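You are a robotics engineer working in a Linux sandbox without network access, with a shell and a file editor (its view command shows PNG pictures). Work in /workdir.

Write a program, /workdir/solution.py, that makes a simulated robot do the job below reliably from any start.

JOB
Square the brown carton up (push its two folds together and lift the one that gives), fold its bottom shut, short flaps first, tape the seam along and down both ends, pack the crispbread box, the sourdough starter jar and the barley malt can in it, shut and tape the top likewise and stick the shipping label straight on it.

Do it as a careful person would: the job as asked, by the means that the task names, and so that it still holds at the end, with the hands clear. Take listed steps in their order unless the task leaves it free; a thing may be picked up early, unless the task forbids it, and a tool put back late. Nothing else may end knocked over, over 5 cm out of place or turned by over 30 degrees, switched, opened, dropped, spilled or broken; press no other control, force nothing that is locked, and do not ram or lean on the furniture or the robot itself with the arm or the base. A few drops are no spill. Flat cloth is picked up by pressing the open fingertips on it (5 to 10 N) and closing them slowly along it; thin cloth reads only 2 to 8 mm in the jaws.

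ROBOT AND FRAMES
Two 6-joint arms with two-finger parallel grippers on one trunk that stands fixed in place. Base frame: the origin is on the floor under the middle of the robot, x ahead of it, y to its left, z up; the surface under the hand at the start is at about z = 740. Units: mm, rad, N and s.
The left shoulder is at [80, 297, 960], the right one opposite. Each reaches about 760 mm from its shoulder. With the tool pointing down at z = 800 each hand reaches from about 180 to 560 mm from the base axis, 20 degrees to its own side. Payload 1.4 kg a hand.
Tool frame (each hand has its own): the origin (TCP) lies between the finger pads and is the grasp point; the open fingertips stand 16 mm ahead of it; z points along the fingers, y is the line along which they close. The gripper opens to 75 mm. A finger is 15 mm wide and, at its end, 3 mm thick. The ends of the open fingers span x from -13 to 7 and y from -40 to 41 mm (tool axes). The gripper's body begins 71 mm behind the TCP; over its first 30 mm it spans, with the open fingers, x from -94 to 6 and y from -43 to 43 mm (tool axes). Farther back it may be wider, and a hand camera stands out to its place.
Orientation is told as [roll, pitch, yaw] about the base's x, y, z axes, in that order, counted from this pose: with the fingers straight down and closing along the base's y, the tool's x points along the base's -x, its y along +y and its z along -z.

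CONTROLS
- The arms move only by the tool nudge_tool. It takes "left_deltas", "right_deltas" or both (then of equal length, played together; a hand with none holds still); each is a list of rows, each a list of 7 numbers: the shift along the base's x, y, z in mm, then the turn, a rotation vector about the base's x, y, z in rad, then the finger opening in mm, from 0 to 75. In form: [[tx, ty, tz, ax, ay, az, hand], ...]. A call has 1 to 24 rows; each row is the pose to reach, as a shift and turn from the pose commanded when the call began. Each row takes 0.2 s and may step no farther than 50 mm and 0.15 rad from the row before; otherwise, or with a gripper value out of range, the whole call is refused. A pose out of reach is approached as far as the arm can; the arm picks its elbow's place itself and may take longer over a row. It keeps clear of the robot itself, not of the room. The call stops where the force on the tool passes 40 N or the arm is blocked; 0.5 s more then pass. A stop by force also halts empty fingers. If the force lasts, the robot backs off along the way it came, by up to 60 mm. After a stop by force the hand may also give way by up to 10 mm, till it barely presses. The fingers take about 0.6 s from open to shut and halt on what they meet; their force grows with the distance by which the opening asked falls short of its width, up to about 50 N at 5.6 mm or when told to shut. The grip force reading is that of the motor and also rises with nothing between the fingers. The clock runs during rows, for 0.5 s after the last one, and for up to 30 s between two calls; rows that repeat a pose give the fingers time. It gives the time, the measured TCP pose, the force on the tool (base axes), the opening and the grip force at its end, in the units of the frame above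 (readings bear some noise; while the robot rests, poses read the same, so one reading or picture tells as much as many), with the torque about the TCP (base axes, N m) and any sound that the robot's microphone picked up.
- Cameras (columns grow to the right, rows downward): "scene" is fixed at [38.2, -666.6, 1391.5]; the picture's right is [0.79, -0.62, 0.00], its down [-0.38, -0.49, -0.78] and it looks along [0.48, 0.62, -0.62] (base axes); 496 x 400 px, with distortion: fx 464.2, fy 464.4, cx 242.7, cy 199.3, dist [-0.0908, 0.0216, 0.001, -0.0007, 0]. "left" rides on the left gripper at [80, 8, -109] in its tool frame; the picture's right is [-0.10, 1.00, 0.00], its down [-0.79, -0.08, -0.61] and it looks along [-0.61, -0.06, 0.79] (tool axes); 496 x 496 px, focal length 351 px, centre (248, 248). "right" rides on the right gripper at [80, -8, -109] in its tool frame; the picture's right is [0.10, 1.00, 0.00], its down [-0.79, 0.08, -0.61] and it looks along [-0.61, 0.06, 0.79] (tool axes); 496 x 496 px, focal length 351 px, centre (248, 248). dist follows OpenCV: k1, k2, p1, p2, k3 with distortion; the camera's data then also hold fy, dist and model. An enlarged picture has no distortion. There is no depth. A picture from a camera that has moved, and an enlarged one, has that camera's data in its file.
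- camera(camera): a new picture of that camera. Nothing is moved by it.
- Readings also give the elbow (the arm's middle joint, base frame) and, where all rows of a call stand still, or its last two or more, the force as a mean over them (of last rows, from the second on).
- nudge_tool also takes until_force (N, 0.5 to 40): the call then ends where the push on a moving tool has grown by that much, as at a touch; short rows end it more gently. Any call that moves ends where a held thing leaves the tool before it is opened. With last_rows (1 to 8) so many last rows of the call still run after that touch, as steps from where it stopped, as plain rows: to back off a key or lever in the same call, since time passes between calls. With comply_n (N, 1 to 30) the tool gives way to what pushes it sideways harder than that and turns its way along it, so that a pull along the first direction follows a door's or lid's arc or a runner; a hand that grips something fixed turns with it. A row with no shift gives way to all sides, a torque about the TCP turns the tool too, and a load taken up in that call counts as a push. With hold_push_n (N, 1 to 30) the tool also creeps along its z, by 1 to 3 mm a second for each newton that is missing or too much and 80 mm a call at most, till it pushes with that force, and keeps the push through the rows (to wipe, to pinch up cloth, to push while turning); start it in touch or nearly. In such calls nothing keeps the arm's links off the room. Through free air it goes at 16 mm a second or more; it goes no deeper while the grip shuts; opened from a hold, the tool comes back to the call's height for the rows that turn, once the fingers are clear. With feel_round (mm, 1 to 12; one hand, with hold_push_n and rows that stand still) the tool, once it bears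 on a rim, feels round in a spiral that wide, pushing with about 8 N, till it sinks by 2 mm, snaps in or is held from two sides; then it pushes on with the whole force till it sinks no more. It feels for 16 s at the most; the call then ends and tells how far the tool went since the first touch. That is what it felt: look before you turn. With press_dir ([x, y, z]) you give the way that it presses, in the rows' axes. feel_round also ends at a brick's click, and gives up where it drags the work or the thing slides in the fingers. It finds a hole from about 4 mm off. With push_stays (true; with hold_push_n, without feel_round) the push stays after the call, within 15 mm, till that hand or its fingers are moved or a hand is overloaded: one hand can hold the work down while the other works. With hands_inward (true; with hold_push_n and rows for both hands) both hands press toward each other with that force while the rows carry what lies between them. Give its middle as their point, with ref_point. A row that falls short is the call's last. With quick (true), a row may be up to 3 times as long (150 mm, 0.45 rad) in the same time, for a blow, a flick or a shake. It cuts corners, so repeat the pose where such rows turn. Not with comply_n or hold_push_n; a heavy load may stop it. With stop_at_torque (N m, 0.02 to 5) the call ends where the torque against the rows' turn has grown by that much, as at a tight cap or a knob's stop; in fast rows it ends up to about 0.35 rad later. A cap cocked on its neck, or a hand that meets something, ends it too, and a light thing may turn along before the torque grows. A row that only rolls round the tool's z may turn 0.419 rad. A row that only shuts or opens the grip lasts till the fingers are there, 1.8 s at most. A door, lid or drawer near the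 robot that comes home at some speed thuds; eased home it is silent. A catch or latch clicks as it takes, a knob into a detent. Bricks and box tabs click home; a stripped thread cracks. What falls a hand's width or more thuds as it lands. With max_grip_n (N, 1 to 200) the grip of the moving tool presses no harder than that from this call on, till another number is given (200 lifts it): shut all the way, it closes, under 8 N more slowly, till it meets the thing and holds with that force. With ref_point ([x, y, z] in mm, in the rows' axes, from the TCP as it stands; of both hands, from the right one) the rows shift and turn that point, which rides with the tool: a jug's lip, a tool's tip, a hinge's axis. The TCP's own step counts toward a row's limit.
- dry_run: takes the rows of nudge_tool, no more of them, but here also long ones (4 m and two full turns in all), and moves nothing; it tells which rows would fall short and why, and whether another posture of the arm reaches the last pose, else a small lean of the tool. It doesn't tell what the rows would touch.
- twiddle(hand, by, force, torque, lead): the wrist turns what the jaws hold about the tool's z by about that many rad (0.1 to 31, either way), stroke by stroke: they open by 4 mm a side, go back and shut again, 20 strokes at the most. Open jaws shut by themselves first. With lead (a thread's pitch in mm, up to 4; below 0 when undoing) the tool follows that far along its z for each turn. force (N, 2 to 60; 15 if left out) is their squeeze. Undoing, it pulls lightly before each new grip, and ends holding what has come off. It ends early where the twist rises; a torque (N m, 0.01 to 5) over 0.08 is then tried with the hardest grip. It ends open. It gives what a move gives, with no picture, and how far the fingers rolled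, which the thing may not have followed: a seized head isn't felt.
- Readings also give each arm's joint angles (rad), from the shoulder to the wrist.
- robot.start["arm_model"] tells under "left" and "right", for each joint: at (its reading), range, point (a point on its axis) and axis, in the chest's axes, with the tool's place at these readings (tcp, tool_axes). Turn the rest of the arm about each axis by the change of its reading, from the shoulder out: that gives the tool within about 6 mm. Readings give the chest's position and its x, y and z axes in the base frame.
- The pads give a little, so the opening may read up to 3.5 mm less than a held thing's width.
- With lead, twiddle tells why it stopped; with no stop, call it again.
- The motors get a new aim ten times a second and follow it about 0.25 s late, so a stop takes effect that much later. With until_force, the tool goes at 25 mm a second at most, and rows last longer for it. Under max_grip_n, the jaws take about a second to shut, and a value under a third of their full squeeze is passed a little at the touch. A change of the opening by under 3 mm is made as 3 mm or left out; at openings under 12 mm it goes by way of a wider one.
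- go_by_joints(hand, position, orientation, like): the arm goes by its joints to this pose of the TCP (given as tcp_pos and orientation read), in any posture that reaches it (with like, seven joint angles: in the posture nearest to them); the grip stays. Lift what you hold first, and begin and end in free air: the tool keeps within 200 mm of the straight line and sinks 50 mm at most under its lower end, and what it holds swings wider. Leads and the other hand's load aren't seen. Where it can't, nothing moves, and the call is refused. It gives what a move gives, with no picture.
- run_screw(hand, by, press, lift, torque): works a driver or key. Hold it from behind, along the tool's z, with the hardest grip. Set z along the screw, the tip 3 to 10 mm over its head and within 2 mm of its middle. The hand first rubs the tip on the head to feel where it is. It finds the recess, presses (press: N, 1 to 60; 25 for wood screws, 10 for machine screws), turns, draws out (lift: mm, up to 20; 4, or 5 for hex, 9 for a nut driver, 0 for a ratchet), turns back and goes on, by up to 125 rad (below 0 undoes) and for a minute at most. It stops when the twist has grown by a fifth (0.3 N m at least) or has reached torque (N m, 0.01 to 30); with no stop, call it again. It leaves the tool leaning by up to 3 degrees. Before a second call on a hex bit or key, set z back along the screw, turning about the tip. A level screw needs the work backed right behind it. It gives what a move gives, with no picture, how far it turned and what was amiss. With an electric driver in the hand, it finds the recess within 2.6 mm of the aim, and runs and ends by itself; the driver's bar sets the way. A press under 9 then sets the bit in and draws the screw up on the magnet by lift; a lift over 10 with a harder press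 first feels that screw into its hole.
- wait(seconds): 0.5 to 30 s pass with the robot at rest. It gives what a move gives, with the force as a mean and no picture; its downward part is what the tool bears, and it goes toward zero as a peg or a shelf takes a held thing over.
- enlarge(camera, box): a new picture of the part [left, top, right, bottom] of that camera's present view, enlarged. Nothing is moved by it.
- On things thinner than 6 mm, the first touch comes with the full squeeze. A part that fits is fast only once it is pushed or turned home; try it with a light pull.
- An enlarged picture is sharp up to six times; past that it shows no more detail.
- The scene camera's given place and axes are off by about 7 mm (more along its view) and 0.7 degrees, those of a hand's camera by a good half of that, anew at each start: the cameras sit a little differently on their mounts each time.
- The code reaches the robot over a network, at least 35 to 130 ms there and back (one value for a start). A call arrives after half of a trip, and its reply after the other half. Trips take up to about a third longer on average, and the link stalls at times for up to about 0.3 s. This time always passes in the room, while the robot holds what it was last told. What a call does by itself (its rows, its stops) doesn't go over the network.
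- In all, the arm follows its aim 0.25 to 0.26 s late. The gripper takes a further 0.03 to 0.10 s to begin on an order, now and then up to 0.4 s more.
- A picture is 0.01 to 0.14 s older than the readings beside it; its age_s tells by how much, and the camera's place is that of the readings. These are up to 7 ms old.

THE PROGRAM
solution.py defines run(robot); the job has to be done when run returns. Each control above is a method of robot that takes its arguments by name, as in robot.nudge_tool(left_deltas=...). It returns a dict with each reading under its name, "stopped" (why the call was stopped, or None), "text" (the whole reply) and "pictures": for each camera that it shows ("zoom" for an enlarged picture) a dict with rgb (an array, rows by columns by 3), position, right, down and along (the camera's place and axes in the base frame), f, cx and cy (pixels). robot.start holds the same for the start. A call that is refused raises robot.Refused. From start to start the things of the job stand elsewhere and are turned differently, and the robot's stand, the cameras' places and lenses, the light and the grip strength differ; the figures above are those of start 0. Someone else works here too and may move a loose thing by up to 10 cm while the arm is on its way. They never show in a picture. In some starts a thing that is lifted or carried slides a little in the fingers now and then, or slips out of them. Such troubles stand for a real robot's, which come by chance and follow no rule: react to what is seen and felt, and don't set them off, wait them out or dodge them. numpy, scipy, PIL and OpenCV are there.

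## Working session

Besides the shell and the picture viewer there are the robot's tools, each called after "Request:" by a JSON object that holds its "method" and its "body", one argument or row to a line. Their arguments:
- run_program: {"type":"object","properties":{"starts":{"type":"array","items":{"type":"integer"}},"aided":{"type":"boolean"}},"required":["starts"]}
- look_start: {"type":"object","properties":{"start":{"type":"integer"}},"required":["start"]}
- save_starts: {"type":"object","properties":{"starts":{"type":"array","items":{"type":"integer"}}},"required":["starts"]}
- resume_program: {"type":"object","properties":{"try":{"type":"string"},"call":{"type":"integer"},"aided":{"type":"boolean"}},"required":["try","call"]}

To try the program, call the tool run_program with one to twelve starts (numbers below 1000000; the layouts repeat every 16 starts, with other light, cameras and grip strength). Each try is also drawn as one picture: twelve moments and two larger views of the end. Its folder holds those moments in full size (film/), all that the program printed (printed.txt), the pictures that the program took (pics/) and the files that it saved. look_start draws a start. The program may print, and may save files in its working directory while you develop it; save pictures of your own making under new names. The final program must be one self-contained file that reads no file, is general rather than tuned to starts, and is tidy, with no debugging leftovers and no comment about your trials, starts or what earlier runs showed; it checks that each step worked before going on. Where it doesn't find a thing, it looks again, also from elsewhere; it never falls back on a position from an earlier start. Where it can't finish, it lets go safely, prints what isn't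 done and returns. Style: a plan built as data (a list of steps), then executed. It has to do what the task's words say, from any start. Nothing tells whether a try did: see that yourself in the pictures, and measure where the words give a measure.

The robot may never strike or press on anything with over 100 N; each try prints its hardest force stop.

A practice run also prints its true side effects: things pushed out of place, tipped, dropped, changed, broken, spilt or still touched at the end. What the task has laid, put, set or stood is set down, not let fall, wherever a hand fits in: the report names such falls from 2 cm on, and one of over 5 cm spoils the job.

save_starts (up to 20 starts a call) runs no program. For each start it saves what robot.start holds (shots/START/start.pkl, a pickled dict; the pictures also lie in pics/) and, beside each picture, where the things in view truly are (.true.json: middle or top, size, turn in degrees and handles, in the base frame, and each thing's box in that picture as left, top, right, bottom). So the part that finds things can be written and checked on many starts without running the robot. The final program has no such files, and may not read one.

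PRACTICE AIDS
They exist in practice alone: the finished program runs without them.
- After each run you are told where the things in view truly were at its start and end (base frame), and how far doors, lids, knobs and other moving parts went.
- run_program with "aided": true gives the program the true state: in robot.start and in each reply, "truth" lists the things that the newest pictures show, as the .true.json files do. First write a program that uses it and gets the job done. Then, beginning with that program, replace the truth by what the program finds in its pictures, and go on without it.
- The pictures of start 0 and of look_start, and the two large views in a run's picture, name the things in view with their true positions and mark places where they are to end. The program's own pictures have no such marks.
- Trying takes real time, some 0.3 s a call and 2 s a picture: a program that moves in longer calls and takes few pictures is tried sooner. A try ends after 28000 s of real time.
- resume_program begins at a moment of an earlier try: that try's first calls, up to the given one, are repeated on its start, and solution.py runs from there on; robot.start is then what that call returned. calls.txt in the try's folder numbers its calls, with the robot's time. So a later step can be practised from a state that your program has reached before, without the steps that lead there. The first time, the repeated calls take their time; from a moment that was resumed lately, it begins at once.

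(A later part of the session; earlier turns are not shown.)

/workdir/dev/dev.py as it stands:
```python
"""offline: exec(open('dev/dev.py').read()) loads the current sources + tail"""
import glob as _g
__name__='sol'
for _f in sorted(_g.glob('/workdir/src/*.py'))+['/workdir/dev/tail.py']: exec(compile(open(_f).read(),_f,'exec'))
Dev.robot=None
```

```bash
cd /workdir; cat dev/tail.py; cat dev/exp.py; cat dev/chk.py
```

```text
# ================================================================ DEV ONLY
import pickle, sys, time, glob, os, traceback
np.set_printoptions(precision=1, suppress=True, linewidth=170)
sys.modules.setdefault(__name__, sys.modules.get(__name__) or type(sys)(__name__))
class Dev:
    trace = False; least = (9,); n = 0; truth = {}; seen = set(); log = []; t0 = time.time(); arms = None
def f1(v): return '[' + ' '.join('%.1f' % x for x in np.ravel(v)) + ']'
def note(r):
    Dev.seen = set()
    for t in r.get('truth') or []:
        k = t['name'].replace('brown carton ', ''); Dev.truth[k] = t; Dev.seen.add(k)
_call = Arms.call
def call(self, control, **kw):
    Dev.arms = self
    r = _call(self, control, **kw); Dev.n += 1; note(r)
    if Dev.trace and control == 'nudge_tool':
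        T = true_carton(); tips = [T[0].inv()(self.tip(h)) for h in HANDS] if T else []
        print(f'[{Dev.n}]', ' '.join(f'{h[0]} {f1(self.tip(h))} Fy {self.force(h)[1]:.1f}' for h in HANDS), '| on', *map(f1, tips), 'fold %.0f' % T[1] if T else '', 'ex%s ey%s' % tuple((100 * T[0].R[:, k]).round().astype(int) for k in (0, 1)) if T else '')
    for l in r['text'].split('\n'):
        if control not in ('camera', 'enlarge') and l.strip() and not l.startswith(('clock', 'left_', 'right_', 'chest', 'right joints allow', 'left joints allow', 'truth', 'stops so')): print(f'  [{Dev.n}] >>', l[:170])
    return r
Arms.call = call
_rows = Arms.rows_for
def rows_for(self, steps):
    for h in HANDS:
        rooms = [self.joints(h, s[h].pose) for s in steps if h in s]
        if rooms: q, r = min(rooms, key=lambda a: a[1]); Dev.least = min(Dev.least, (r, h[0], int(np.argmin(np.minimum(q - JOINT_RANGE[:, 0], JOINT_RANGE[:, 1] - q))) + 1 if np.min(np.minimum(q - JOINT_RANGE[:, 0], JOINT_RANGE[:, 1] - q)) < r + 1e-6 else 0))
        if rooms and min(r for _, r in rooms) < 0.0: q, r = min(rooms, key=lambda a: a[1]); print(f'  !! {h} room {r:.2f} q', ' '.join('%.2f' % x for x in q))
    return _rows(self, steps)
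Arms.rows_for = rows_for
class Pick(pickle.Pickler):
    def reducer_override(self, o):
        return NotImplemented
    def persistent_id(self, o):
        if isinstance(o, type) and o.__name__ in globals() and globals()[o.__name__] is o and o.__module__ == __name__: return o.__name__
        if Dev.arms is not None and o is Dev.arms.robot: return 'ROBOT'
class Unpick(pickle.Unpickler):
    def persistent_load(self, k): return Dev.robot if k == 'ROBOT' else globals()[k]
def dump(o, path):
    with open(path, 'wb') as f: Pick(f).dump(o)
def undump(path):
    return Unpick(open(path, 'rb')).load()
def view_state(self):
    d = dict(self.__dict__); d['maps'] = {}; d['rgb'] = np.round(self.rgb - 4).clip(0, 255).astype(np.uint8); return d
def view_set(self, d):
    self.__dict__.update(d); self.rgb = self.rgb.astype(np.float32) + 4
View.__getstate__ = view_state; View.__setstate__ = view_set
def show(tag='', hands=HANDS):
    a = Dev.arms
    for h in hands:
        m = a.pose(h); g = a.aim(h)
        print(f"[{Dev.n}] {tag} {h[0]} tip={f1(m(TIP))} e={f1(m.p - g.p)} eR={f1(np.degrees(rotvec(m.R @ g.R.T)))} F={f1(a.force(h))} gap={a.opening(h)}")
def true_carton():
    t = Dev.truth; k = [k for k in ('back wall', 'left wall', 'right wall') if k in Dev.seen]
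    if not k: return None
    ey = -unit(t[k[0]]['axis']); ex = None
    for f, sg in (('back bottom flap', 1), ('front bottom flap', -1), ('back top flap', -1), ('front top flap', 1)):
        if f in Dev.seen: ex = sg * unit(t[f]['axis'])
    if ex is None: return None
    ex = unit(ex - ey * (ex @ ey)); R = np.column_stack([ex, ey, np.cross(ex, ey)])
    a = t[k[0]]['now'] if k[0] != 'back wall' else 180 - t[k[0]]['now']
    off = {'back wall': vec(75 * cos(a), 0, 75 * sin(a) + 1.75), 'left wall': vec(-110 - 1.75 * sin(a), 0, 1.75 * cos(a)), 'right wall': vec(110 + 1.75 * sin(a), 0, -1.75 * cos(a))}[k[0]]
    return Pose(vec(*t[k[0]]['centre']) - R @ off, R), a
def box(tag=''):
    t = Dev.truth; T = true_carton()
    s = ' '.join(f"{''.join(w[0] for w in k.split())}={t[k]['now']:.0f}{'' if k in Dev.seen else '?'}" for k in sorted(t) if 'now' in t[k] and 'flap' in k and abs(t[k]['now']) > 3)
    print(f"[{Dev.n}] {tag} true", (f"{f1(T[0].p)} ex{(T[0].R[:,0]*100).round().astype(int)} ey{(T[0].R[:,1]*100).round().astype(int)} yaw {T[0].yaw:.1f} fold {T[1]:.0f}" if T else '-'), s)
def true_of(name):
    for k, t in Dev.truth.items():
        if name in k and 'goal' not in k and 'centre' in t: return f"{t['centre']} y{t.get('yaw')} t{t.get('tilt')}{'' if k in Dev.seen else '(old)'}"
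def draw(thing, views, errors):
    out = []
    for v in views:
        im = np.ascontiguousarray((v.rgb - 4).clip(0, 255).astype(np.uint8)); e = v.eye(errors)
        for th in (thing if isinstance(thing, list) else [thing]):
            o = Outline(v, e, th.parts(), 4.0)
            for p in o.uv:
                if 0 <= p[0] < im.shape[1] and 0 <= p[1] < im.shape[0]: cv2.circle(im, (int(p[0]), int(p[1])), 1, (0, 255, 0), -1)
        s = 496 / max(im.shape[:2]); im = cv2.resize(im, None, fx=s, fy=s); c = np.zeros((496, 496, 3), np.uint8); c[:im.shape[0], :im.shape[1]] = im[:496, :496]; out.append(c)
    return out
def sheet(ims, path='/workdir/tmp/a.png', cols=4, scale=1.0):
    cols = min(cols, len(ims)); ims = ims + [0 * ims[0]] * (-len(ims) % cols)
    W = np.vstack([np.hstack(ims[i:i + cols]) for i in range(0, len(ims), cols)])
    cv2.imwrite(path, cv2.resize(W, None, fx=scale, fy=scale, interpolation=cv2.INTER_AREA)[:, :, ::-1])
def begin(robot):
    sys.stdout = open('log.txt', 'w', buffering=1); Dev.robot = robot; Dev.t0 = time.time(); note(robot.start)
Dev.split = False; Dev.sheets = True; Dev.mock = False
def truth_line(th):
    if th.name == 'carton':
        T = true_carton(); s = f"carton {f1(th.pose.p)} yaw {th.pose.yaw:.1f} fold {th.fold:.0f} flaps {th.flaps.round().astype(int).tolist()}"
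        if T: s += f" | err {f1(th.pose.p - T[0].p)} {np.degrees(th.pose.gap_to(T[0])[1]):.1f}deg fold {T[1]:.0f} " + ' '.join(f"{''.join(w[0] for w in k.split()[:2])}={t['now']:.0f}{'' if k in Dev.seen else '?'}" for k, t in sorted(Dev.truth.items()) if 'now' in t and 'flap' in k and abs(t['now']) > 3)
        return s
    k = {'tape gun': 'red tape gun', 'label feeder': 'shipping label'}.get(th.name, th.name); t = Dev.truth.get(k)
    return f"{th.name} {f1(th.pose.p)} yaw {th.pose.yaw:.1f}" + (f" | err {f1(th.pose.p - t['centre'])} yaw {t.get('yaw')} tilt {t.get('tilt')}{'' if k in Dev.seen else ' (old)'}" if t else '')
_measure = Bench.measure
def measure(self, thing, views, *a, **k):
    r = _measure(self, thing, views, *a, **k)
    print(f'[{Dev.n}] see', (truth_line(r) + f' m={r.match:.2f} moved {r.pose.gap_to(thing.pose)[0]:.0f}') if r else f'{thing.name} NOT FOUND; expected ' + truth_line(thing))
    if thing.name == 'carton' and self.packed and Dev.truth and self.carton.upper_flaps.max() < 20 and not Dev.mock: goods(self)
    if Dev.sheets: sheet(draw(r or thing, views, self.arms.errors), f'see{Dev.n:03d}.jpg', scale=0.8)
    for h, th in self.held.items():
        if th.name in Dev.seen: print('   held', truth_line(th.moved(self.arms.pose(h) * th.pose)), 'my tilt %.0f' % np.degrees(np.arccos((self.arms.pose(h) * th.pose).R[2, 2])))
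    return r
Bench.measure = measure
_find = Bench.find
def find(self, thing, views):
    r = _find(self, thing, views)
    if not Dev.mock and (r is None or r.match < 0.6):
        print(f'[{Dev.n}] find', thing.name, r and 'm=%.2f' % r.match); self.arms.reply = {a: b for a, b in self.arms.reply.items() if a != 'pictures'}
        dump((self, thing, views), f'find{Dev.n:03d}_{thing.name.split()[-1]}.pkl')
    return r
Bench.find = find
_lih = Bench.look_in_hand
def look_in_hand(self, hand, cameras):
    before = self.held[hand].pose; fit = self.eyes.fit; got = []
    def spy(thing, views, *a, **k): r = fit(thing, views, *a, **k); got.append((r, thing, views)); return r
    self.eyes.fit = spy
    try: r = _lih(self, hand, cameras)
    finally: del self.eyes.fit
    w = r.moved(self.arms.pose(hand) * r.pose); ms = [round(g[0].match, 2) if g[0] else 0 for g in got]; got = got[int(np.argmax(ms))]; print('   fits', ms)
    print(f'[{Dev.n}] in {hand}', truth_line(w), 'my tilt %.1f' % np.degrees(np.arccos(w.pose.R[2, 2])), 'grip at', f1(r.pose.inv().p), 'change', f1(r.pose.p - before.p), f1(np.degrees(rotvec(r.pose.R @ before.R.T))), 'm=%.2f doubt %s' % (got[0].match, f1(got[0].doubt)) if got[0] else 'NOT FOUND', 'gap', self.arms.opening(hand))
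    if Dev.sheets: sheet(draw(w, got[2], self.arms.errors), f'see{Dev.n:03d}.jpg', scale=0.8)
    return r
Bench.look_in_hand = look_in_hand
_run = Arms.run
def run_stages(self, *stages, **k):
    contact = any(norm(w.force) > 0 for s in stages for w in s.values())
    if Dev.split and contact and len(stages) > 1:
        for s in stages: _run(self, s, **k); show('', list(s)); box(true_of('tape gun') if 'left' in s and self.load['left'].weight > 4 else '')
    else:
        try: _run(self, *stages, **k)
        finally:
            if not Dev.mock and (contact or Dev.split or len(stages) < 4): show('', [h for h in HANDS if any(h in s for s in stages)])
Arms.run = run_stages
def refresh(bench):
    for proto in (GUN, FEEDER, *GOODS):
        for th in [*bench.things.values(), *bench.held.values()]:
            if th.name == proto.name and np.allclose(th.high, proto.high) and th.period == proto.period: th.__dict__.update(proto.__dict__, pose=th.pose)
    if not hasattr(bench, 'landings'): bench.landings = []
    if not hasattr(bench, 'awkward'): bench.awkward = set()
    bench.eyes.things = bench.things; bench.lost = {}
    if not hasattr(bench.arms, 'most_grip'): bench.arms.most_grip = dict.fromkeys(HANDS, 200)
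    if not hasattr(bench, 'homes'):
        bench.homes = {GUN.name: bench.gun_home}; bench.lost = set(); bench.packed = set(bench.packed); bench.sights = []; bench.landing = None
def dev_plan(robot, resume=None, stop=99, plan=None, first=None):
    """resume=(run, pickle name); first = plan index to begin at"""
    begin(robot); plan = list(plan or PLAN); first = first or 0
    if resume:
        bench, Dev.n, Dev.truth = undump(glob.glob(f'/workdir/runs/{resume[0]}*/step{resume[1]}.pkl')[0]); Dev.arms = bench.arms
        refresh(bench)
        if not first and plan == list(PLAN): first = int(str(resume[1]).split('_')[0])
    else: bench = Bench(robot); Dev.arms = bench.arms
    began, times = [], collections.Counter()
    def mark(k, name):
        bench.arms.reply = {a: b for a, b in bench.arms.reply.items() if a != 'pictures'}
        sights, bench.sights = bench.sights, []
        dump((bench, Dev.n, Dev.truth), f'step{k}{"_%d" % times[k] if times[k] else ""}.pkl'); times[k] += 1; bench.sights = sights
        print(f"== step {k} after call {Dev.n} clock {bench.arms.reply['clock']} real {time.time() - Dev.t0:.0f}", name)
    def wrapped(k, step):
        def action(b, **kw):
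            if k < first and not began: return
            began.append(k); mark(k, step.name)
            try: step.action(b, **kw)
            except Exception as e:
                print('TROUBLE', k, repr(e)[:150], ' < '.join(f'{f.name}:{f.lineno}' for f in traceback.extract_tb(e.__traceback__)[:0:-1])); box(); raise
            if Dev.least[0] < 0.12: print('   least room step', k, '%.2f %s J%d' % Dev.least)
            Dev.least = (9,)
            if step.action is survey:
                print('edge', bench.edge, 'ends', f1(bench.ends))
                for th in bench.things.values(): print('  ', truth_line(th), 'm=%.2f' % th.match)
        return step._replace(action=action)
    try: left = carry_out(bench, [wrapped(k, s) for k, s in enumerate(plan[:stop])], (Trouble, robot.Refused, ValueError))
    except Exception: print('Error', traceback.format_exc()[-900:]); left = ['crash']
    mark(min(stop, len(plan)) if not left else 99, 'END' + (' FAILED' if left else ''))
    return bench
_recover = recover
def recover(bench):
    print(f'== recover after call {Dev.n}'); _recover(bench); print('   recovered; held', {h: t.name for h, t in bench.held.items()}, 'packed', bench.packed)
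_check_tape = check_tape
def tape_log(bench):
    carton = bench.carton
    strip = [(along, 1) for along in range(-100, 101, 20)] + [(LONG / 2 + CARD, -drop) for drop in (15, 25, 35)]
    for name, acr in (('on', (-12, -6, 6, 12)), ('off', (-55, -48, 48, 55))):
        spots = carton.lid()(np.array([[(along, across, height) for across in acr] for along, height in strip]))
        for v in bench.sights: print('   tape', name, v.camera, (100 * np.nan_to_num(bench.eyes.shade([v], spots, 'orange')).mean(1)).astype(int))
def check_tape(bench):
    try: _check_tape(bench)
    except Trouble as e:
        print('TROUBLE (ignored)', e)
    tape_log(bench)
PLAN = [s._replace(action=check_tape) if s.action is _check_tape else s for s in PLAN]
def goods(b):
    T = true_carton(); F = b.carton.moved(T[0]).floor() if T else b.carton.floor()
    for g in GOODS:
        t = Dev.truth.get(g.name)
        if t and g.name in b.packed: print('    goods', g.name, f1(F.inv()(vec(*t['centre']))), true_of(g.name))
def tell(b):
    sheet(sum([draw(b.carton, [b.eyes.hand_view(h)], b.arms.errors) for h in HANDS], []) + draw(b.carton, [b.eyes.scene_view(b.carton.pose.p, 400)], b.arms.errors), f'see{Dev.n:03d}.jpg', scale=0.8)
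    goods(b); box()
TELL = Step('tell', tell); SPLIT = Step('split', lambda b: setattr(Dev, 'split', True)); UNSPLIT = Step('unsplit', lambda b: setattr(Dev, 'split', False))
def go_on(robot, run, k, steps): return dev_plan(robot, resume=(run, k), plan=[TELL] * 50 + list(steps), first=50)
def snap(b, cam, point, width, name):
    """an enlarged picture round a point"""
    a = b.arms
    if cam == 'scene': v = b.eyes.scene_view(point, width)
    else:
        v = b.eyes.hand_view(cam)
        if width:
            uv, d = v.pixels(v.eye(a.errors), point); s = min(496, v.focal * width / float(d)); c = np.clip(uv - s / 2, 0, 496 - s)
            v = View(a, cam, a.call('enlarge', camera=cam, box=[int(k) for k in (*c, *(c + s))])['pictures']['zoom'], b.eyes.whites)
    cv2.imwrite(f'snap{Dev.n:03d}_{name}.png', (v.rgb - 4).clip(0, 255).astype(np.uint8)[:, :, ::-1]); return v
def lab(tag=''):
    t = Dev.truth['shipping label']; print(f'[{Dev.n}] {tag} label', {k: v for k, v in t.items() if k not in ('name', 'box')}, 'shipping label' in Dev.seen, 'feeder', true_of('label feeder'), Dev.arms.heard); Dev.arms.heard = ''
TRIES = 3
_tumble = tumble
def traced(bench, **kw):
    Dev.trace = kw['end_up'] == BOTTOM
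    try: _tumble(bench, **kw)
    finally: Dev.trace = False
PLAN = [s._replace(action=traced) if s.action is _tumble else s for s in PLAN]
def run(robot):
    dev_plan(robot)
"""offline helpers: fake bench and stage checks"""
exec(open('/workdir/dev/dev.py').read())
class FakeRobot:
    start = pickle.load(open('/workdir/shots/4/start.pkl', 'rb'))
def fake(edge=300):
    b = Bench(FakeRobot()); b.edge = edge; b.ends = (-450, 450); b.site = vec(450, 0, TABLE); return b
def upside(psi, x=450, y=0, flaps=None):
    c = Carton().posed(Pose((x, y, 866), turn(Z, psi) @ np.column_stack([X, -Z, Y])), 90)
    if flaps is not None: c.flaps[BOTTOM] = flaps
    return c
def upright(psi, x=450, y=0, flaps=None):
    c = Carton(); c.flaps[BOTTOM] = 90
    if flaps is not None: c.flaps[TOP] = flaps
    return c.posed(Pose((x, y, 794), turn(Z, psi) @ np.column_stack([X, Z, -Y])), 90)
def parts(b, hand, way, carton=None, other=None):
    q, room = joints_for(hand, way.pose); gap = way.gap if way.gap is not None else b.arms.gap[hand]
    on = b.arms.on_tool(hand, gap); m, r = arm_balls(hand, q, on); n = len(on)
    keep = np.ones(len(r), bool); keep[[0, 1, 6, 7]] = False
    c = min(off_block(m[keep], r[keep], *k) for k in carton.blocks()) if carton else 99
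    room_b = min(off_block(m, r, *k) for k in b.blocks(['carton']))
    body = min(min(off_block(m[:n], r[:n], *k) for k in BODY), off_balls(m[:n], r[:n], m[n:n + 7], r[n:n + 7]))
    arm = 99 if other is None else off_balls(m, r, *arm_balls(OTHER[hand], joints_for(OTHER[hand], other.pose)[0], b.arms.on_tool(OTHER[hand], other.gap or 0)))
    return room, c, room_b, body, arm, q
def check(b, stages, cartons=None):
    last = {}
    for i, s in enumerate(stages):
        last.update(s); c = cartons[i] if isinstance(cartons, list) else cartons; out = []
        for h, w in s.items():
            p = parts(b, h, w, c, last.get(OTHER[h])); out.append('%s %s room %.2f box %.0f env %.0f body %.0f arm %.0f' % (h[0], w.pose(TIP).round().astype(int), *p[:5]))
        print(i, ' | '.join(out))
def scores(b, hand, poses, carton, gap=0, blocks=None):
    """vectorised: room, box, env, body for many poses"""
    qr = [joints_for(hand, p) for p in poses]; q = np.array([a for a, _ in qr]); room = np.array([r for _, r in qr])
    on = b.arms.on_tool(hand, gap); m, r = arm_balls(hand, q, on); n = len(on)
    keep = np.ones(len(r), bool); keep[[0, 6]] = False
    box = np.min([off_block(m[:, keep], r[keep], *k) for k in carton.blocks()], 0) if carton else 99 + 0 * room
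    env = np.min([off_block(m, r, *k) for k in b.blocks(['carton'])], 0)
    body = np.minimum(np.min([off_block(m[:, :n], r[:n], *k) for k in BODY], 0), off_balls(m[:, :n], r[:n], m[:, n:n + 7], r[n:n + 7]))
    return np.column_stack([room, box, env, body])
def best_axes(b, hand, stations, grid, gap=0, local=TIP, top=5, wb=3.0):
    """stations: (point, rotation applied to R0, carton)"""
    Rs = [down(*g) for g in grid]; S = None
    for point, Q, c in stations:
        s = scores(b, hand, [placed(point, Q @ R, local) for R in Rs], c, gap); S = s if S is None else np.minimum(S, s)
    val = np.min([S[:, 0] * 100, S[:, 1] * wb + 10, S[:, 2], S[:, 3] - 10], 0)
    return [(round(val[i]), tuple(grid[i]), S[i].round(2).tolist()) for i in np.argsort(-val)[:top]]
def state(run, k):
    Dev.robot = FakeRobot()
    b, Dev.n, Dev.truth = undump(glob.glob(f'/workdir/runs/{run}*/step{k}.pkl')[0]); refresh(b); return b
def cmd_sep(b, stages):
    """separation of the arms at the commanded poses"""
    last = {}; out = []
    for s in stages:
        last.update(s)
        if len(last) < 2: continue
        B = []
        for h in HANDS:
            w = last[h]; q = b.arms.command_for(h, b.arms.joints(h, w.pose)[0], w, np.zeros(6)); B += list(arm_balls(h, q, b.arms.on_tool(h, w.gap or 0)))
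        out.append(int(off_balls(*B)))
    return out
def still(stage): return {h: Way(w.pose, w.gap) for h, w in stage.items()}
def both_sep(b, stages): return list(map(min, zip(cmd_sep(b, stages), cmd_sep(b, [still(s) for s in stages]))))
import json
from PIL import Image
def views_at(run, k, n=3, back=0):
    """the bench at the start of step k and the last n pictures before it (arms must not have moved since)"""
    b = state(run, k); d = glob.glob(f'/workdir/runs/{run}*')[0]
    calls = [int(l.split()[0]) for l in open(d + '/calls.txt') if l.split()[-1] in ('camera', 'enlarge')]
    fs = [p for p in sorted(glob.glob(d + '/pics/*.png'), key=lambda p: int(os.path.basename(p).split('_')[0])) if not os.path.basename(p).startswith('000')]
    got = [f for c, f in zip(calls[::-1], fs[::-1]) if c <= Dev.n][:n][::-1]; out = []
    for f in got:
        j = json.load(open(f[:-4] + '.json')); j['rgb'] = np.array(Image.open(f).convert('RGB')); cam = f[:-4].split('_')[-1]
        out.append(View(b.arms, 'scene' if cam == 'zoom' else cam, j, b.eyes.whites))
    Dev.arms = b.arms; Dev.sheets = False
    return b, out
def views_of(run, k, last, n=3, gaps=None):
    """the bench of step k, with the hands where the n pictures up to call `last` were taken"""
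    b = state(run, k); d = glob.glob(f'/workdir/runs/{run}*')[0]
    calls = [int(l.split()[0]) for l in open(d + '/calls.txt') if l.split()[-1] in ('camera', 'enlarge')]
    fs = [p for p in sorted(glob.glob(d + '/pics/*.png'), key=lambda p: int(os.path.basename(p).split('_')[0])) if not os.path.basename(p).startswith('000')]
    got = [f for c, f in zip(calls[::-1], fs[::-1]) if c <= last][:n][::-1]; js = []
    for f in got:
        j = json.load(open(f[:-4] + '.json')); j['rgb'] = np.array(Image.open(f).convert('RGB')); cam = f[:-4].split('_')[-1]; js.append((cam, j))
        if cam in HANDS:
            s = SIDE[cam]; l, _, r = np.linalg.svd(np.column_stack([j[k] for k in ('right', 'down', 'along')])); C = Pose(j['position'], l @ r)
            a0 = Arms(FakeRobot()); mount = View(a0, cam, FakeRobot.start['pictures'][cam], {}).told
            T = C * mount.inv(); b.arms.reply = dict(b.arms.reply)
            b.arms.reply[cam + '_tcp_pos'] = T.p; b.arms.reply[cam + '_orientation'] = Rotation.from_matrix(T.R @ DOWN).as_euler('xyz')
            if gaps: b.arms.reply[cam + '_finger_gap'] = gaps[cam]
    Dev.arms = b.arms; Dev.sheets = False
    return b, [View(b.arms, 'scene' if c == 'zoom' else c, j, b.eyes.whites) for c, j in js]
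def survey_views(run):
    d = glob.glob(f'/workdir/runs/{run}*')[0]
    calls = [(int(l.split()[0]), l.split()[-1]) for l in open(d + '/calls.txt') if l[0].isdigit()]
    views, i = [], 0
    while len(views) < 15:
        if calls[i][1] == 'camera':
            n = 3 if len(views) == 2 else 2
            b, v = views_of(run, 1, calls[i + n - 1][0], n, dict(left=75, right=75)); views += v; i += n
        else: i += 1
    return state(run, 1), views
```

```bash
cd /workdir; sed -n 118,175p runs/107_start109/log.txt | cut -c1-260; rm -f tmp/a.png; dev/see 107_start109 205
```

```text
[176]  r tip=[444.9 -8.4 921.6] e=[3.3 1.5 1.3] eR=[-0.2 -0.8 0.2] F=[-0.1 2.6 19.2] gap=0.0
[181]  l tip=[390.9 80.2 995.7] e=[-0.7 -2.0 0.4] eR=[-0.3 0.3 -0.4] F=[0.0 -0.2 -2.8] gap=0.0
[181]  r tip=[467.2 -48.7 995.0] e=[-0.2 0.9 -0.4] eR=[0.5 -0.1 -0.0] F=[-7.2 -1.8 -3.4] gap=0.0
[185] see carton [451.4 28.9 865.7] yaw -147.8 fold 87 flaps [[52, 92, 54, 92], [0, 0, 0, 0]] | err [1.1 1.1 -0.3] 0.2deg fold 87 bb=53 fb=51 lb=95 rb=95 m=0.91 moved 1
== step 7 after call 185 clock 333.8 real 590 fetch the tape gun for the bottom
[187]  r tip=[429.1 -89.2 1010.0] e=[-1.4 -2.0 -1.0] eR=[-0.4 -0.0 0.2] F=[6.9 1.4 2.7] gap=59.9
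[190] see tape gun [599.0 -300.3 769.0] yaw -7.7 | err [3.0 -0.3 0.0] yaw -8.0 tilt 0 m=0.67 moved 0
[191]  r tip=[492.9 -303.1 760.6] e=[-1.2 1.4 0.0] eR=[0.1 0.2 -0.0] F=[-4.3 0.8 2.9] gap=59.9
[192]  r tip=[493.7 -303.6 760.9] e=[-0.4 0.9 0.3] eR=[0.2 0.1 0.2] F=[-4.6 1.3 2.4] gap=21.8
[194]  r tip=[494.3 -304.4 762.0] e=[0.1 0.0 0.4] eR=[0.1 0.0 0.3] F=[-0.9 1.1 -6.7] gap=21.8
[195]  r tip=[504.2 -304.2 845.8] e=[9.5 0.2 9.7] eR=[0.1 -2.6 0.3] F=[0.5 0.6 -6.7] gap=21.8
   fits [np.float64(0.74), np.float64(0.75), np.float64(0.46), 0, np.float64(0.41), np.float64(0.74)]
[197] in right tape gun [607.3 -299.1 850.0] yaw -7.4 | err [5.3 0.9 -2.0] yaw -7.0 tilt 1 my tilt 0.7 grip at [-113.8 -18.3 5.9] change [6.9 0.0 6.0] [-0.0 3.2 -0.0] m=0.75 doubt [1.6 1.4 0.2] gap 21.8
[200]  l tip=[229.9 321.1 948.5] e=[-8.5 -3.0 -0.6] eR=[-0.5 1.3 -0.0] F=[1.0 -1.4 0.4] gap=59.9
   fits [np.float64(0.87), np.float64(0.62), np.float64(0.87), np.float64(0.33), np.float64(0.65), np.float64(0.87)]
[205] in right tape gun [486.0 -145.0 1073.4] yaw -2.5 | err [2.0 -2.0 0.4] yaw -3.0 tilt 89 my tilt 88.8 grip at [-114.1 -18.3 3.3] change [-4.7 -0.0 -5.4] [-0.0 -2.3 -0.0] m=0.87 doubt [1.7 1.2 0.3] gap 21.8
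[206]  l tip=[441.0 -159.0 1089.2] e=[1.7 0.7 -4.7] eR=[0.3 0.1 0.2] F=[-4.3 4.9 -1.0] gap=59.9
[207]  l tip=[438.7 -160.0 1094.9] e=[-0.7 -0.2 0.9] eR=[-0.0 0.2 0.4] F=[0.4 1.1 -3.2] gap=59.9
[208]  l tip=[438.4 -160.0 1093.8] e=[-1.0 -0.2 -0.2] eR=[0.1 0.5 0.5] F=[2.1 1.2 -0.1] gap=21.8
  [210] >> stopped in row 1 (left hand): the arm was blocked; the commanded pose is now the measured one
[213]  l tip=[440.6 -160.7 1090.1] e=[1.3 -0.9 -3.8] eR=[0.1 -0.1 0.2] F=[-6.0 2.7 -3.5] gap=21.8
[213]  r tip=[400.6 -134.5 1130.6] e=[-0.7 0.6 1.7] eR=[0.0 -0.6 0.3] F=[-2.3 1.5 2.0] gap=21.8
[214]  r tip=[402.4 -135.5 1129.5] e=[1.1 -0.4 0.7] eR=[0.0 -0.6 0.2] F=[-0.8 0.6 1.9] gap=59.8
[215]  r tip=[375.0 -191.6 1161.9] e=[4.1 -1.4 2.4] eR=[0.3 -1.0 -0.5] F=[-2.7 3.1 -3.5] gap=59.8
== step 8 after call 215 clock 380.9 real 691 tape the bottom
  [218] >> stopped in row 2 (left hand): the arm was blocked; the commanded pose is now the measured one
  [219] >> stopped in row 3 (left hand): the arm was blocked; the commanded pose is now the measured one
TROUBLE 8 Trouble('stopped in row 3 (left hand): the arm was blocked') after_stop:494 < run:477 < run_stages:2658 < go:1334 < approach:1654 < tape:2191
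[219]  true [450.3 27.9 866.0] ex[-85 -53   0] ey[   0    0 -100] yaw -148.1 fold 87 bbf=53 fbf=51 lbf=95 rbf=95
Could not tape the bottom: stopped in row 3 (left hand): the arm was blocked.
== recover after call 219
[220]  r tip=[372.0 -191.7 1161.3] e=[-0.1 0.2 0.1] eR=[0.0 -0.0 0.1] F=[0.2 0.8 -0.4] gap=59.8
[221]  r tip=[373.1 -192.2 1199.8] e=[1.0 -0.3 -1.5] eR=[-0.1 -0.3 0.1] F=[-4.2 2.1 -3.5] gap=59.8
  [224] >> stopped in row 2 (left hand): the arm was blocked; the commanded pose is now the measured one
  [225] >> stopped in row 3 (left hand): the arm was blocked; the commanded pose is now the measured one
[225]  l tip=[443.8 -144.8 1055.9] e=[0.4 -0.4 3.0] eR=[-0.3 -0.6 -0.1] F=[0.1 -0.6 -1.9] gap=21.8
Could not fetch the tape gun for the bottom: stopped in row 3 (left hand): the arm was blocked.
== recover after call 225
[226]  r tip=[372.2 -192.4 1201.6] e=[0.1 -0.3 0.0] eR=[0.0 -0.0 -0.0] F=[0.2 1.6 -0.7] gap=59.8
[227]  r tip=[373.0 -191.9 1240.8] e=[0.9 0.2 -0.8] eR=[-0.1 -0.3 0.2] F=[-2.5 2.9 -5.0] gap=59.8
  [228] >> stopped in row 2 (left hand): the arm was blocked; the commanded pose is now the measured one
  [229] >> stopped in row 3 (left hand): the arm was blocked; the commanded pose is now the measured one
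[229]  l tip=[440.2 -141.2 1044.4] e=[0.5 -0.4 2.8] eR=[-0.3 -0.6 -0.1] F=[-0.2 0.7 -2.8] gap=21.8
Could not fetch the tape gun for the bottom: stopped in row 3 (left hand): the arm was blocked.
== recover after call 229
[230]  r tip=[372.4 -192.0 1242.7] e=[0.1 -0.2 0.1] eR=[0.0 -0.0 -0.0] F=[-1.6 0.7 -2.7] gap=59.8
  [231] >> stopped in row 2 (left hand): the arm was blocked; the commanded pose is now the measured one
  [232] >> stopped in row 3 (left hand): the arm was blocked; the commanded pose is now the measured one
[232]  l tip=[436.6 -137.5 1033.6] e=[0.5 -0.5 2.7] eR=[-0.3 -0.5 -0.1] F=[0.7 0.4 -1.9] gap=21.8
Could not fetch the tape gun for the bottom: stopped in row 3 (left hand): the arm was blocked.
== step 99 after call 232 clock 403.3 real 740 END FAILED
```

```bash
cd /workdir; cat src/10_geometry.py; cat src/50_bench.py
```

```text
"""Square a carton up, tape its bottom, pack it, tape its top and label it."""
import collections
import contextlib
import functools
import itertools
import math
import re

import cv2
import numpy as np
from scipy.spatial.transform import Rotation

# ---------------------------------------------------------------- geometry (mm; degrees unless said otherwise)

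X, Y, Z = np.eye(3)
DOWN = np.diag([-1.0, 1.0, -1.0])
HANDS = ('left', 'right')
SIDE = {'left': 1.0, 'right': -1.0}
OTHER = {'left': 'right', 'right': 'left'}
TABLE = 740.0
CORNERS = np.array(list(itertools.product((-1.0, 1.0), repeat=3)))


def vec(*values):
    return np.array(values, float)


def norm(v):
    return float(np.linalg.norm(v))


def unit(v):
    return np.asarray(v, float) / norm(v)


def sin(angle):
    return math.sin(math.radians(angle))


def cos(angle):
    return math.cos(math.radians(angle))


def wrap(angle, period=360.0):
    return (angle + period / 2) % period - period / 2


def heading(angle):
    return vec(cos(angle), sin(angle), 0.0)


def bearing(v):
    return math.degrees(math.atan2(v[1], v[0]))


def level(p, z):
    return vec(p[0], p[1], z)


def skew(v):
    return np.array([[0.0, -v[2], v[1]], [v[2], 0.0, -v[0]], [-v[1], v[0], 0.0]])


def spin(axis, radians):
    """Rotation matrices about a unit axis, for one angle or an array of them."""
    k = skew(axis)
    radians = np.asarray(radians, float)[..., None, None]
    return np.eye(3) + np.sin(radians) * k + (1 - np.cos(radians)) * (k @ k)


def turn(axis, angle):
    return spin(axis, math.radians(angle))


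def rotvec(matrix):
    return Rotation.from_matrix(matrix).as_rotvec()


def from_rotvec(v):
    return spin(unit(v), norm(v)) if norm(v) > 1e-12 else np.eye(3)


class Pose:
    """A place p and axes R (as columns) in some frame."""

    def __init__(self, p=(0, 0, 0), R=None):
        self.p = np.array(p, float)
        self.R = np.eye(3) if R is None else np.array(R, float)

    def __mul__(self, other):
        return Pose(self.p + self.R @ other.p, self.R @ other.R)

    def __call__(self, points):
        return np.asarray(points, float) @ self.R.T + self.p

    @property
    def yaw(self):
        return bearing(self.R[:, 0])

    def inv(self):
        return Pose(-self.R.T @ self.p, self.R.T)

    def shifted(self, shift):
        return Pose(self.p + shift, self.R)

    def turned(self, axis, angle, about=None):
        q = turn(axis, angle)
        about = self.p if about is None else about
        return Pose(about + q @ (self.p - about), q @ self.R)

    def toward(self, other, share):
        return Pose(self.p + share * (other.p - self.p), from_rotvec(share * rotvec(other.R @ self.R.T)) @ self.R)

    def gap_to(self, other):
        """Distance in mm and turn in rad."""
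        return norm(other.p - self.p), norm(rotvec(other.R @ self.R.T))


def lying(x, y, z, yaw):
    return Pose((x, y, z), turn(Z, yaw))


def box_corners(low, high):
    return (vec(*low) + high) / 2 + CORNERS * (vec(*high) - low) / 2


def prism_corners(rim, low, high):
    return np.array([(x, y, z) for z in (low, high) for x, y in rim], float)


def drum_corners(centre, radius, low, high):
    return prism_corners([centre + radius * heading(a)[:2] for a in range(0, 360, 15)], low, high)


# ---------------------------------------------------------------- the arms' build (joint angles in rad)

JOINT_RANGE = np.array([[-2.583, 3.019], [-1.536, 2.059], [0.035, 3.054],
                        [-1.536, 1.536], [0.035, 3.107], [-2.059, 2.059]])
UPPER_ARM, FOREARM, WRIST, HAND = vec(0, 0, 264), vec(245, 0, 60), vec(0, 0, -74), vec(44, 0, 166.3)
FOOT = {hand: vec(60, 300 * SIDE[hand], 960) for hand in HANDS}
TIP = vec(-3, 0, 16)


def arm_chain(hand, q):
    """Joint places, joint axes, and the tool's place and axes, for one set of joint angles or an array of them."""
    s = SIDE[hand]
    plane = spin(Z, -s * q[..., 0])
    upper = plane @ spin(Y, q[..., 1])
    fore = upper @ spin(Y, q[..., 2] - math.pi / 2)
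    link = fore @ spin(Y, q[..., 3] - math.pi / 2)
    swung = link @ spin(X, s * (q[..., 4] - math.pi / 2))
    tool = swung @ spin(Z, s * q[..., 5]) @ DOWN
    base = FOOT[hand] + 0 * plane[..., 0]
    shoulder = base + 20 * plane[..., 0]
    elbow = shoulder + upper @ UPPER_ARM
    wrist = elbow + fore @ FOREARM
    centre = wrist + link @ WRIST
    places = np.stack([base, shoulder, elbow, wrist, centre, centre], -2)
    axes = np.stack([-s * plane[..., 2]] + 3 * [plane[..., 1]] + [s * link[..., 0], s * swung[..., 2]], -2)
    return places, axes, centre + tool @ HAND, tool


def tool_at(hand, q):
    return Pose(*arm_chain(hand, q)[2:])


def jacobian(hand, q, point=None):
    """How a point that rides on the tool shifts (mm) and turns with each joint."""
    places, axes, tcp, _ = arm_chain(hand, q)
    return np.vstack([np.cross(axes, (tcp if point is None else point) - places).T, axes.T])


def joint_torques(hand, q, force, at):
    """Torques (N m) with which the joints give a force at a point of the tool."""
    return jacobian(hand, q, tool_at(hand, q)(at))[:3].T @ force / 1000


def own_weight(hand, q):
    """Torques (N m) with which the joints bear the arm."""
    places, axes, tcp, tool = arm_chain(hand, q)
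    masses = ((1.47, (places[1] + places[2]) / 2, 2), (0.98, (places[2] + places[3]) / 2, 3), (0.47, places[3], 3),
              (0.40, places[4], 4), (0.87, tcp + tool @ vec(-39, 0, -101), 6))
    return sum(9.81e-3 * mass * np.cross(axes, place - places)[:, 2] * (np.arange(6) < joints)
               for mass, place, joints in masses)


def joints_for(hand, pose):
    """Joint angles (elbow up) for a tool pose, and the least room to a joint's end (below 0: out of reach).

    A millimetre short of the arm's full stretch counts as 0.01 rad.
    """
    s = SIDE[hand]
    centre = pose.p - pose.R @ HAND - FOOT[hand]
    swing = math.atan2(centre[1], centre[0])
    local = spin(Z, -swing) @ pose.R
    sideways = math.asin(np.clip(local[1, 2], -1, 1))
    pitch = math.atan2(-local[0, 2], -local[2, 2])
    rest = (spin(Y, pitch) @ spin(X, sideways)).T @ local @ DOWN
    out = math.hypot(centre[0], centre[1]) - 20 - WRIST[2] * math.sin(pitch)
    up = centre[2] - WRIST[2] * math.cos(pitch)
    upper, fore = norm(UPPER_ARM), norm(FOREARM)
    cosine = (out ** 2 + up ** 2 - upper ** 2 - fore ** 2) / (2 * upper * fore)
    bend = math.acos(np.clip(cosine, -1, 1))
    shoulder = math.atan2(out, up) - math.atan2(fore * math.sin(bend), upper + fore * math.cos(bend))
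    elbow = bend + math.atan2(FOREARM[2], FOREARM[0])
    q = vec(-s * swing, shoulder, elbow, wrap(pitch + math.pi - shoulder - elbow, 2 * math.pi),
            math.pi / 2 + s * sideways, s * math.atan2(rest[1, 0], rest[0, 0]))
    slack = upper + fore - math.hypot(out, up) - 4
    return q, min(np.min(q - JOINT_RANGE[:, 0]), np.min(JOINT_RANGE[:, 1] - q), slack / 100)


def down(yaw=0.0, lean=0.0, side=0.0):
    """Tool axes: the fingers swing from straight down by `lean` toward the heading `yaw` and by `side` to its left."""
    return turn(Z, yaw) @ turn(Y, -lean) @ turn(X, side) @ DOWN


def tool_axes(along, back):
    """Tool axes with z along the fingers and x (the camera's side) as near to `back` as can be."""
    z = unit(along)
    x = unit(back - z * np.dot(back, z))
    return np.column_stack([x, np.cross(z, x), z])


def placed(point, R, local=TIP):
    """The tool pose with axes R that puts a point of the tool, by default the fingertips, at a place."""
    return Pose(point - R @ local, R)


def hand_balls(hand, gap):
    """Balls (x, y, z, radius in tool axes) that cover the fingers, the gripper and its camera."""
    s = SIDE[hand]
    finger = ((-3, 12, 5, 0), (-8, -5, 10, -1), (-12, -25, 15, -2), (-6, -56, 14, 7), (-42, -52, 18, 2), (-68, -62, 12, 9))
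    balls = [(x, k * (gap / 2 + out), z, r) for k in (1, -1) for x, z, r, out in finger]
    balls += [(x, y, -87, 19) for x in (-77, -44, -11) for y in (-26, 0, 26)]
    balls += [(-44, 0, z, 33) for z in (-120, -145, -166)]
    return np.array(balls + [(85, 8 * s, -120, 19), (55, 6 * s, -130, 9), (25, 3 * s, -138, 9)], float)


def arm_balls(hand, q, on_tool):
    """Middles and radii of balls that cover the arm and what rides on its tool."""
    places, axes, tcp, tool = arm_chain(hand, q)
    middles = [tcp[..., None, :] + on_tool[:, :3] @ np.swapaxes(tool, -1, -2)]
    radii = [on_tool[:, 3]]
    for first, shares, radius in ((1, np.linspace(0.3, 1, 5), 48), (2, np.linspace(0.14, 1, 7), 42), (3, vec(0.5), 40)):
        start, end = places[..., first, None, :], places[..., first + 1, None, :]
        middles.append(start + shares[:, None] * (end - start))
        radii.append(np.full(len(shares), radius))
    middles.append(places[..., 4, None, :] + SIDE[hand] * vec(40, 68)[:, None] * axes[..., 4, None, :])
    return np.concatenate(middles, -2), np.concatenate(radii + [vec(33, 33)])


# ---------------------------------------------------------------- the work bench

LOOKOUT = {hand: Pose((330, 290 * SIDE[hand], 1035), down(-3 * SIDE[hand], 20)) for hand in HANDS}
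# Postures (x, y, z, yaw, lean, side, as for the left hand) from which the cameras show the arms' errors.
POSTURES = ((400, 150, 1020, -25, 16, 0), (430, 140, 900, -85, 5, 0), (440, 170, 930, 20, 5, -40),
            (330, 110, 880, -35, 35, 0), (470, 150, 900, -110, -5, 25))


def mirrored(x, y, z, yaw, lean, side):
    return {hand: Pose((x, y * s, z), down(yaw * s, lean, side * s)) for hand, s in SIDE.items()}


def best_fit(fits):
    return max(filter(None, fits), key=lambda fit: fit.match, default=None)


def fullest_fit(fits):
    """Of poses of one shape, the one with the most outline borne out: one that hides much of it matches cheaply."""
    return max(filter(None, fits), key=lambda fit: fit.support * fit.match ** 0.3, default=None)


class Bench:
    """What is known of the table and the things on it, with the means to look at them and to get about."""

    def __init__(self, robot):
        self.arms, self.things = Arms(robot), {}
        self.eyes = Eyes(self.arms, self.things)
        self.edge = self.ends = self.site = self.flat_site = None
        self.held, self.homes, self.lost, self.packed, self.awkward = {}, {}, {}, set(), set()
        self.sights, self.landings = [], []

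    @property
    def carton(self):
        return self.things['carton']

    @property
    def free(self):
        return [hand for hand in HANDS if hand not in self.held]

    def put(self, thing):
        self.things[thing.name] = thing
        return thing

    def hold(self, hand, thing, pose):
        """The hand has the thing at about that pose in tool axes, centred and squared by the jaws."""
        self.things.pop(thing.name, None)
        if not thing.round_one:
            across = pose.R[:, 1] * np.sign(pose.R[1, 1])
            pose = Pose(R=from_rotvec(np.cross(across, Y))) * pose
        pose = pose.shifted(-pose(thing.grip_y * Y)[1] * Y)
        middle = pose(20 * X if thing.name == GUN.name else 0 * X)
        if hand not in self.held:
            self.arms.goal[hand] = Way(self.arms.aim(hand), None, -thing.weight * Z, middle)
        self.held[hand] = thing.moved(pose)
        self.arms.load[hand] = Load(thing.weight, middle, np.column_stack([pose(thing.balls[:, :3]), thing.balls[:, 3]]))

    def release(self, hand, pose=None):
        thing, way, load = self.held.pop(hand), self.arms.goal[hand], self.arms.load[hand]
        self.arms.goal[hand] = Way(way.pose, None, way.force + load.weight * Z, load.middle)
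        self.arms.load[hand] = Load()
        if pose is not None:
            self.put(thing.moved(pose))

    def grips(self, hand, thing):
        return abs(self.arms.opening(hand) + 1.5 - thing.width) < 7

    def check_grip(self, hand):
        if not self.grips(hand, self.held[hand]):
            raise Trouble(f'the {self.held[hand].name} has left the fingers')

    def look_in_hand(self, hand, cameras):
        """Measures how the held thing lies between the jaws."""
        self.check_grip(hand)
        thing, tool = self.held[hand], self.arms.pose(hand)
        views = self.views(thing.between(tool), cameras)
        guesses = [thing.moved(Pose(R=turn(Y, angle)) * thing.pose).between(tool) for angle in (0, 10, -10, 20, -20)]
        found = fullest_fit(self.eyes.fit(guess, views, (16, 12, 8, 5, 3, 2), learn=False) for guess in guesses)
        if found:
            found = self.eyes.fit(found, views, (5, 3, 2), learn=False) or found
            self.hold(hand, thing, tool.inv() * found.pose)
        return self.held[hand]

    def lift(self, hand, height):
        """Takes up the weight, and then raises the hand briskly: a loaded arm that creeps would count as blocked."""
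        pose = self.arms.aim(hand)
        for rise in (1, height):
            self.arms.run({hand: Way(pose.shifted(rise * Z), pace=height / 3)})

    def blocks(self, without=()):
        """The table, what stands beside and behind it, and the things on it."""
        if self.ends is None:
            room = (((150, -900, 0), (1200, 900, 830)), ((0, 450, 0), (1200, 900, 2000)),
                    ((0, -900, 0), (1200, -450, 920)), ((620, -900, 0), (1200, 900, 1200)))
            return [block(Pose(), *corners) for corners in room]
        right, left = self.ends
        room = (((self.edge - 10, -900, 0), (1200, 900, TABLE - 10)), ((0, left + 110, 0), (1200, 1200, 2000)),
                ((0, -1200, 0), (1200, right - 100, 910)))
        leaflet = block(Pose((max(630, self.edge + 370), 0, TABLE), turn(Y, 26)), (0, -270, -100), (300, 380, 320))
        return [block(Pose(), *corners) for corners in room] + [leaflet] + \
            [part for name, thing in self.things.items() if name not in without for part in thing.blocks()]

    def ease(self, stages, without=()):
        """The least free distance (mm) that these stages leave, a joint near its end counting as little."""
        router, in_joints, in_room = Router(self.arms, self.blocks(without)), 60.0, 60.0
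        for stage in stages:
            joints = {hand: joints_for(hand, way.pose)[0] for hand, way in stage.items()}
            for hand, q in joints.items():
                room, idle = self.arms.room(hand, stage[hand].pose), OTHER[hand]
                others = [joints.get(idle)]
                if idle in self.held and idle not in stage:
                    others = [joints_for(idle, pose)[0] for pose in (self.arms.aim(idle), self.arms.sent[idle])]
                in_joints = min(in_joints, 150 * room - 5)
                if room > 0:
                    in_room = min(in_room, *[router.clearance(hand, q, other, stage[hand].gap) for other in others])
        return float(min(in_joints, in_room, in_joints + in_room - 15))

    def go(self, targets, pace=45.0):
        """Brings hands through free air to their targets, each a pose or a Way. Fingers shut first and open last."""
        arms = self.arms
        arms.regain()
        ways = {hand: target if isinstance(target, Way) else Way(target) for hand, target in targets.items()}
        for idle in set(HANDS) - set(ways) - set(self.held):
            joints = {hand: joints_for(hand, ways.get(hand, arms.goal[hand]).pose)[0] for hand in HANDS}
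            if not arms.goal[idle].force.any() and Router(arms, []).between(joints) < 22:
                ways[idle] = Way(HOME[idle])
        arms.trim.update({hand: np.zeros(6) for hand in ways})
        shutting = {hand: Way(arms.aim(hand), way.gap, rest=2) for hand, way in ways.items()
                    if way.gap is not None and way.gap < arms.gap[hand] - 3}
        if shutting:
            arms.run(shutting)
        stages = Router(arms, self.blocks()).stages({hand: way.pose for hand, way in ways.items()}, pace)
        arms.run(*stages, {hand: Way(way.pose, way.gap, rest=1) for hand, way in ways.items()})

    def watching(self, hands, point, distance):
        """A free stage in which the hands' cameras have a point well in view."""
        def choices(hand):
            for rise, swing in itertools.product((50, 40, 62), (20, 0, 40, -20, -40)):
                yaw = bearing(point - FOOT[hand]) - swing * SIDE[hand]
                R = down(yaw, 70 - rise)
                eye = point + distance * (sin(rise) * Z - cos(rise) * heading(yaw))
                yield Way(Pose(eye - R @ vec(80, 0, -109), R), 75)

        best = [sorted(choices(hand), key=lambda way: -min(30.0, self.ease([{hand: way}])))[:6] for hand in hands]
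        return max((dict(zip(hands, ways)) for ways in itertools.product(*best)),
                   key=lambda stage: min(30.0, self.ease([stage])))

    def views(self, thing, hands):
        views = [self.eyes.hand_view(hand) for hand in hands]
        return views + [self.eyes.scene_view(thing.pose.p, 150 + thing.girth / 2.5)]

    def patches(self, thing, views):
        taken = [other.block() for name, other in self.things.items() if name != thing.name]
        return self.eyes.patches(thing, views, taken + [block(Pose(), (0, -900, 0), (self.edge + 10, 900, 1000))])

    def find(self, thing, views):
        """The thing wherever on the table these views show it, or None."""
        quarters = np.array_split(np.arange(0, thing.period or 1, 7.5) - thing.period / 2, thing.period // 90 or 1)
        best = None
        for patch in self.patches(thing, views):
            guesses = [self.eyes.search(patch, views[:7], min(100.0, thing.girth / 7), turns, 9) for turns in quarters]
            best = fullest_fit([best] + [self.eyes.fit(guess, views, (20, 14, 10, 7, 5, 3, 2), learn=False) for guess in guesses])
            if best and best.match > 0.65:
                break
        return best

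    def locate(self, thing, views):
        """The thing where it was expected or near there, or None."""
        found = self.eyes.fit(thing, views, learn=False)
        if found is None or found.match < 0.65:
            turns = np.arange(-40, 41, 8) if thing.period else [0]
            other = self.eyes.fit(self.eyes.search(thing, views, 126, turns, 9), views, learn=False)
            if other and (found is None or other.match > found.match + 0.05):
                found = other
        return found

    def measure(self, thing, views, rivals=None):
        """Locates a thing and learns from it. Where it fits poorly, its rivals are tried too."""
        found = self.locate(thing, views)
        if rivals and (found is None or found.match < 0.85):
            other = best_fit(self.locate(rival, views) for rival in rivals(found or thing))
            if other and (found is None or other.match > found.match + 0.05):
                found = other
        return found and self.eyes.fit(found, views, (3, 2))

    def overviews(self):
        """Views of the whole table, from one place after another."""
        for poses in (LOOKOUT, mirrored(*POSTURES[0]), HOME):
            self.go({hand: Way(poses[hand], 75) for hand in self.free})
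            yield [self.eyes.hand_view(hand) for hand in self.free] + [self.eyes.scene_view(vec(480, 0, TABLE), 1100)]

    def look(self, thing, hands=HANDS, rivals=None):
        """Measures a thing from where the hands are; if that fails, they look from elsewhere and come back."""
        stations = {hand: self.arms.goal[hand] for hand in self.free}
        for went, views in enumerate(itertools.chain([self.views(thing, hands)], self.overviews())):
            found = self.measure(thing, views, rivals) or self.find(thing, views)
            if found:
                self.sights = views
                self.put(found)
                if went and found.pose.gap_to(thing.pose)[0] < 15:
                    self.go(stations)
                return found
        raise Trouble(f'the {thing.name} is not to be seen')

    def inspect(self, expected=None):
        """The free hands stand back and measure the carton, in whatever state it is."""
        carton = self.put(expected or self.carton)
        self.go(self.watching(self.free, carton.pose.p, 330))
        return self.look(carton, self.free, lambda found: found.rivals() + self.landings)

    def retrieve(self, name):
        """Looks for a thing that has slipped from the fingers, however it has come to lie."""
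        for views in self.overviews():
            found = best_fit(self.find(resting, views) for resting in RESTINGS[name])
            if found:
                return self.put(found)
        return None


def calibrate(bench, views):
    """Finds the flat carton, and from it the errors of the arms and cameras."""
    arms, eyes, reaches = bench.arms, bench.eyes, (35, 25, 18, 12, 8, 5, 3, 2, 2)
    slots = np.array([(-35, side * y, 4.5) for side in (1, -1) for y in range(60, 120, 5)])
    for guess in list(eyes.patches(Carton().posed(), views[:5], [])):
        arms.errors, arms.doubt = first_errors()
        carton = eyes.fit(eyes.search(guess, views[2:5], 96, np.arange(0, 180, 6), 12), views, reaches)
        if carton and carton.match > 0.65:
            poses = [carton.pose.turned(Z, angle) for angle in (0, 180)]
            carton = carton.posed(min(poses, key=lambda pose: np.nanmean(eyes.shade(views, pose(slots), 'light'))))
            arms.errors, arms.doubt = first_errors()
            return eyes.fit(carton, views, reaches) or carton
    raise Trouble('the flat carton is not to be seen')


def survey(bench):
    """Finds everything on the table, and the errors of the arms and cameras."""
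    eyes, views = bench.eyes, []
    bench.things.clear()
    bench.ends = None
    for poses in (LOOKOUT, HOME, *[mirrored(*posture) for posture in POSTURES]):
        bench.go({hand: Way(pose, 75) for hand, pose in poses.items()})
        views += [eyes.hand_view(hand) for hand in HANDS]
        if poses is HOME:
            views.append(eyes.scene_view(vec(480, 0, TABLE), 1100))
    bench.go(HOME)
    bench.put(calibrate(bench, views))
    lines = np.array([[(x, y, TABLE) for y in range(-400, 400, 10)] for x in range(170, 420, 5)])
    light = np.array([eyes.shade([view], lines, 'light') for view in views])
    steps = np.nanmean(np.abs(light[:, 2:] - light[:, :-2]).clip(0, 0.1), (0, 2))
    bench.edge = float(lines[1 + np.nanargmax(steps), 0, 0])
    for thing in (GUN, FEEDER, *GOODS):
        found = bench.find(thing, views)
        for patch in list(bench.patches(thing, views))[:2]:
            if found is None:
                hand = 'left' if patch.pose.p[1] > 0 else 'right'
                bench.go(bench.watching([hand], patch.pose.p, 300))
                found = bench.find(thing, bench.views(patch, [hand]) + views)
        if found is None:
            raise Trouble(f'the {thing.name} is not to be seen')
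        views.append(eyes.scene_view(found.pose.p, 150 + thing.girth / 4))
        bench.put(eyes.fit(found, views, (5, 3, 2)) or found)
    sides = np.concatenate([thing.footprint()[:, 1] for thing in bench.things.values()])
    bench.ends = sides.min(), sides.max()
    bench.site = vec(max(450.0, bench.edge + 95), 0, TABLE)
    bench.homes[GUN.name] = bench.things[GUN.name].pose
```

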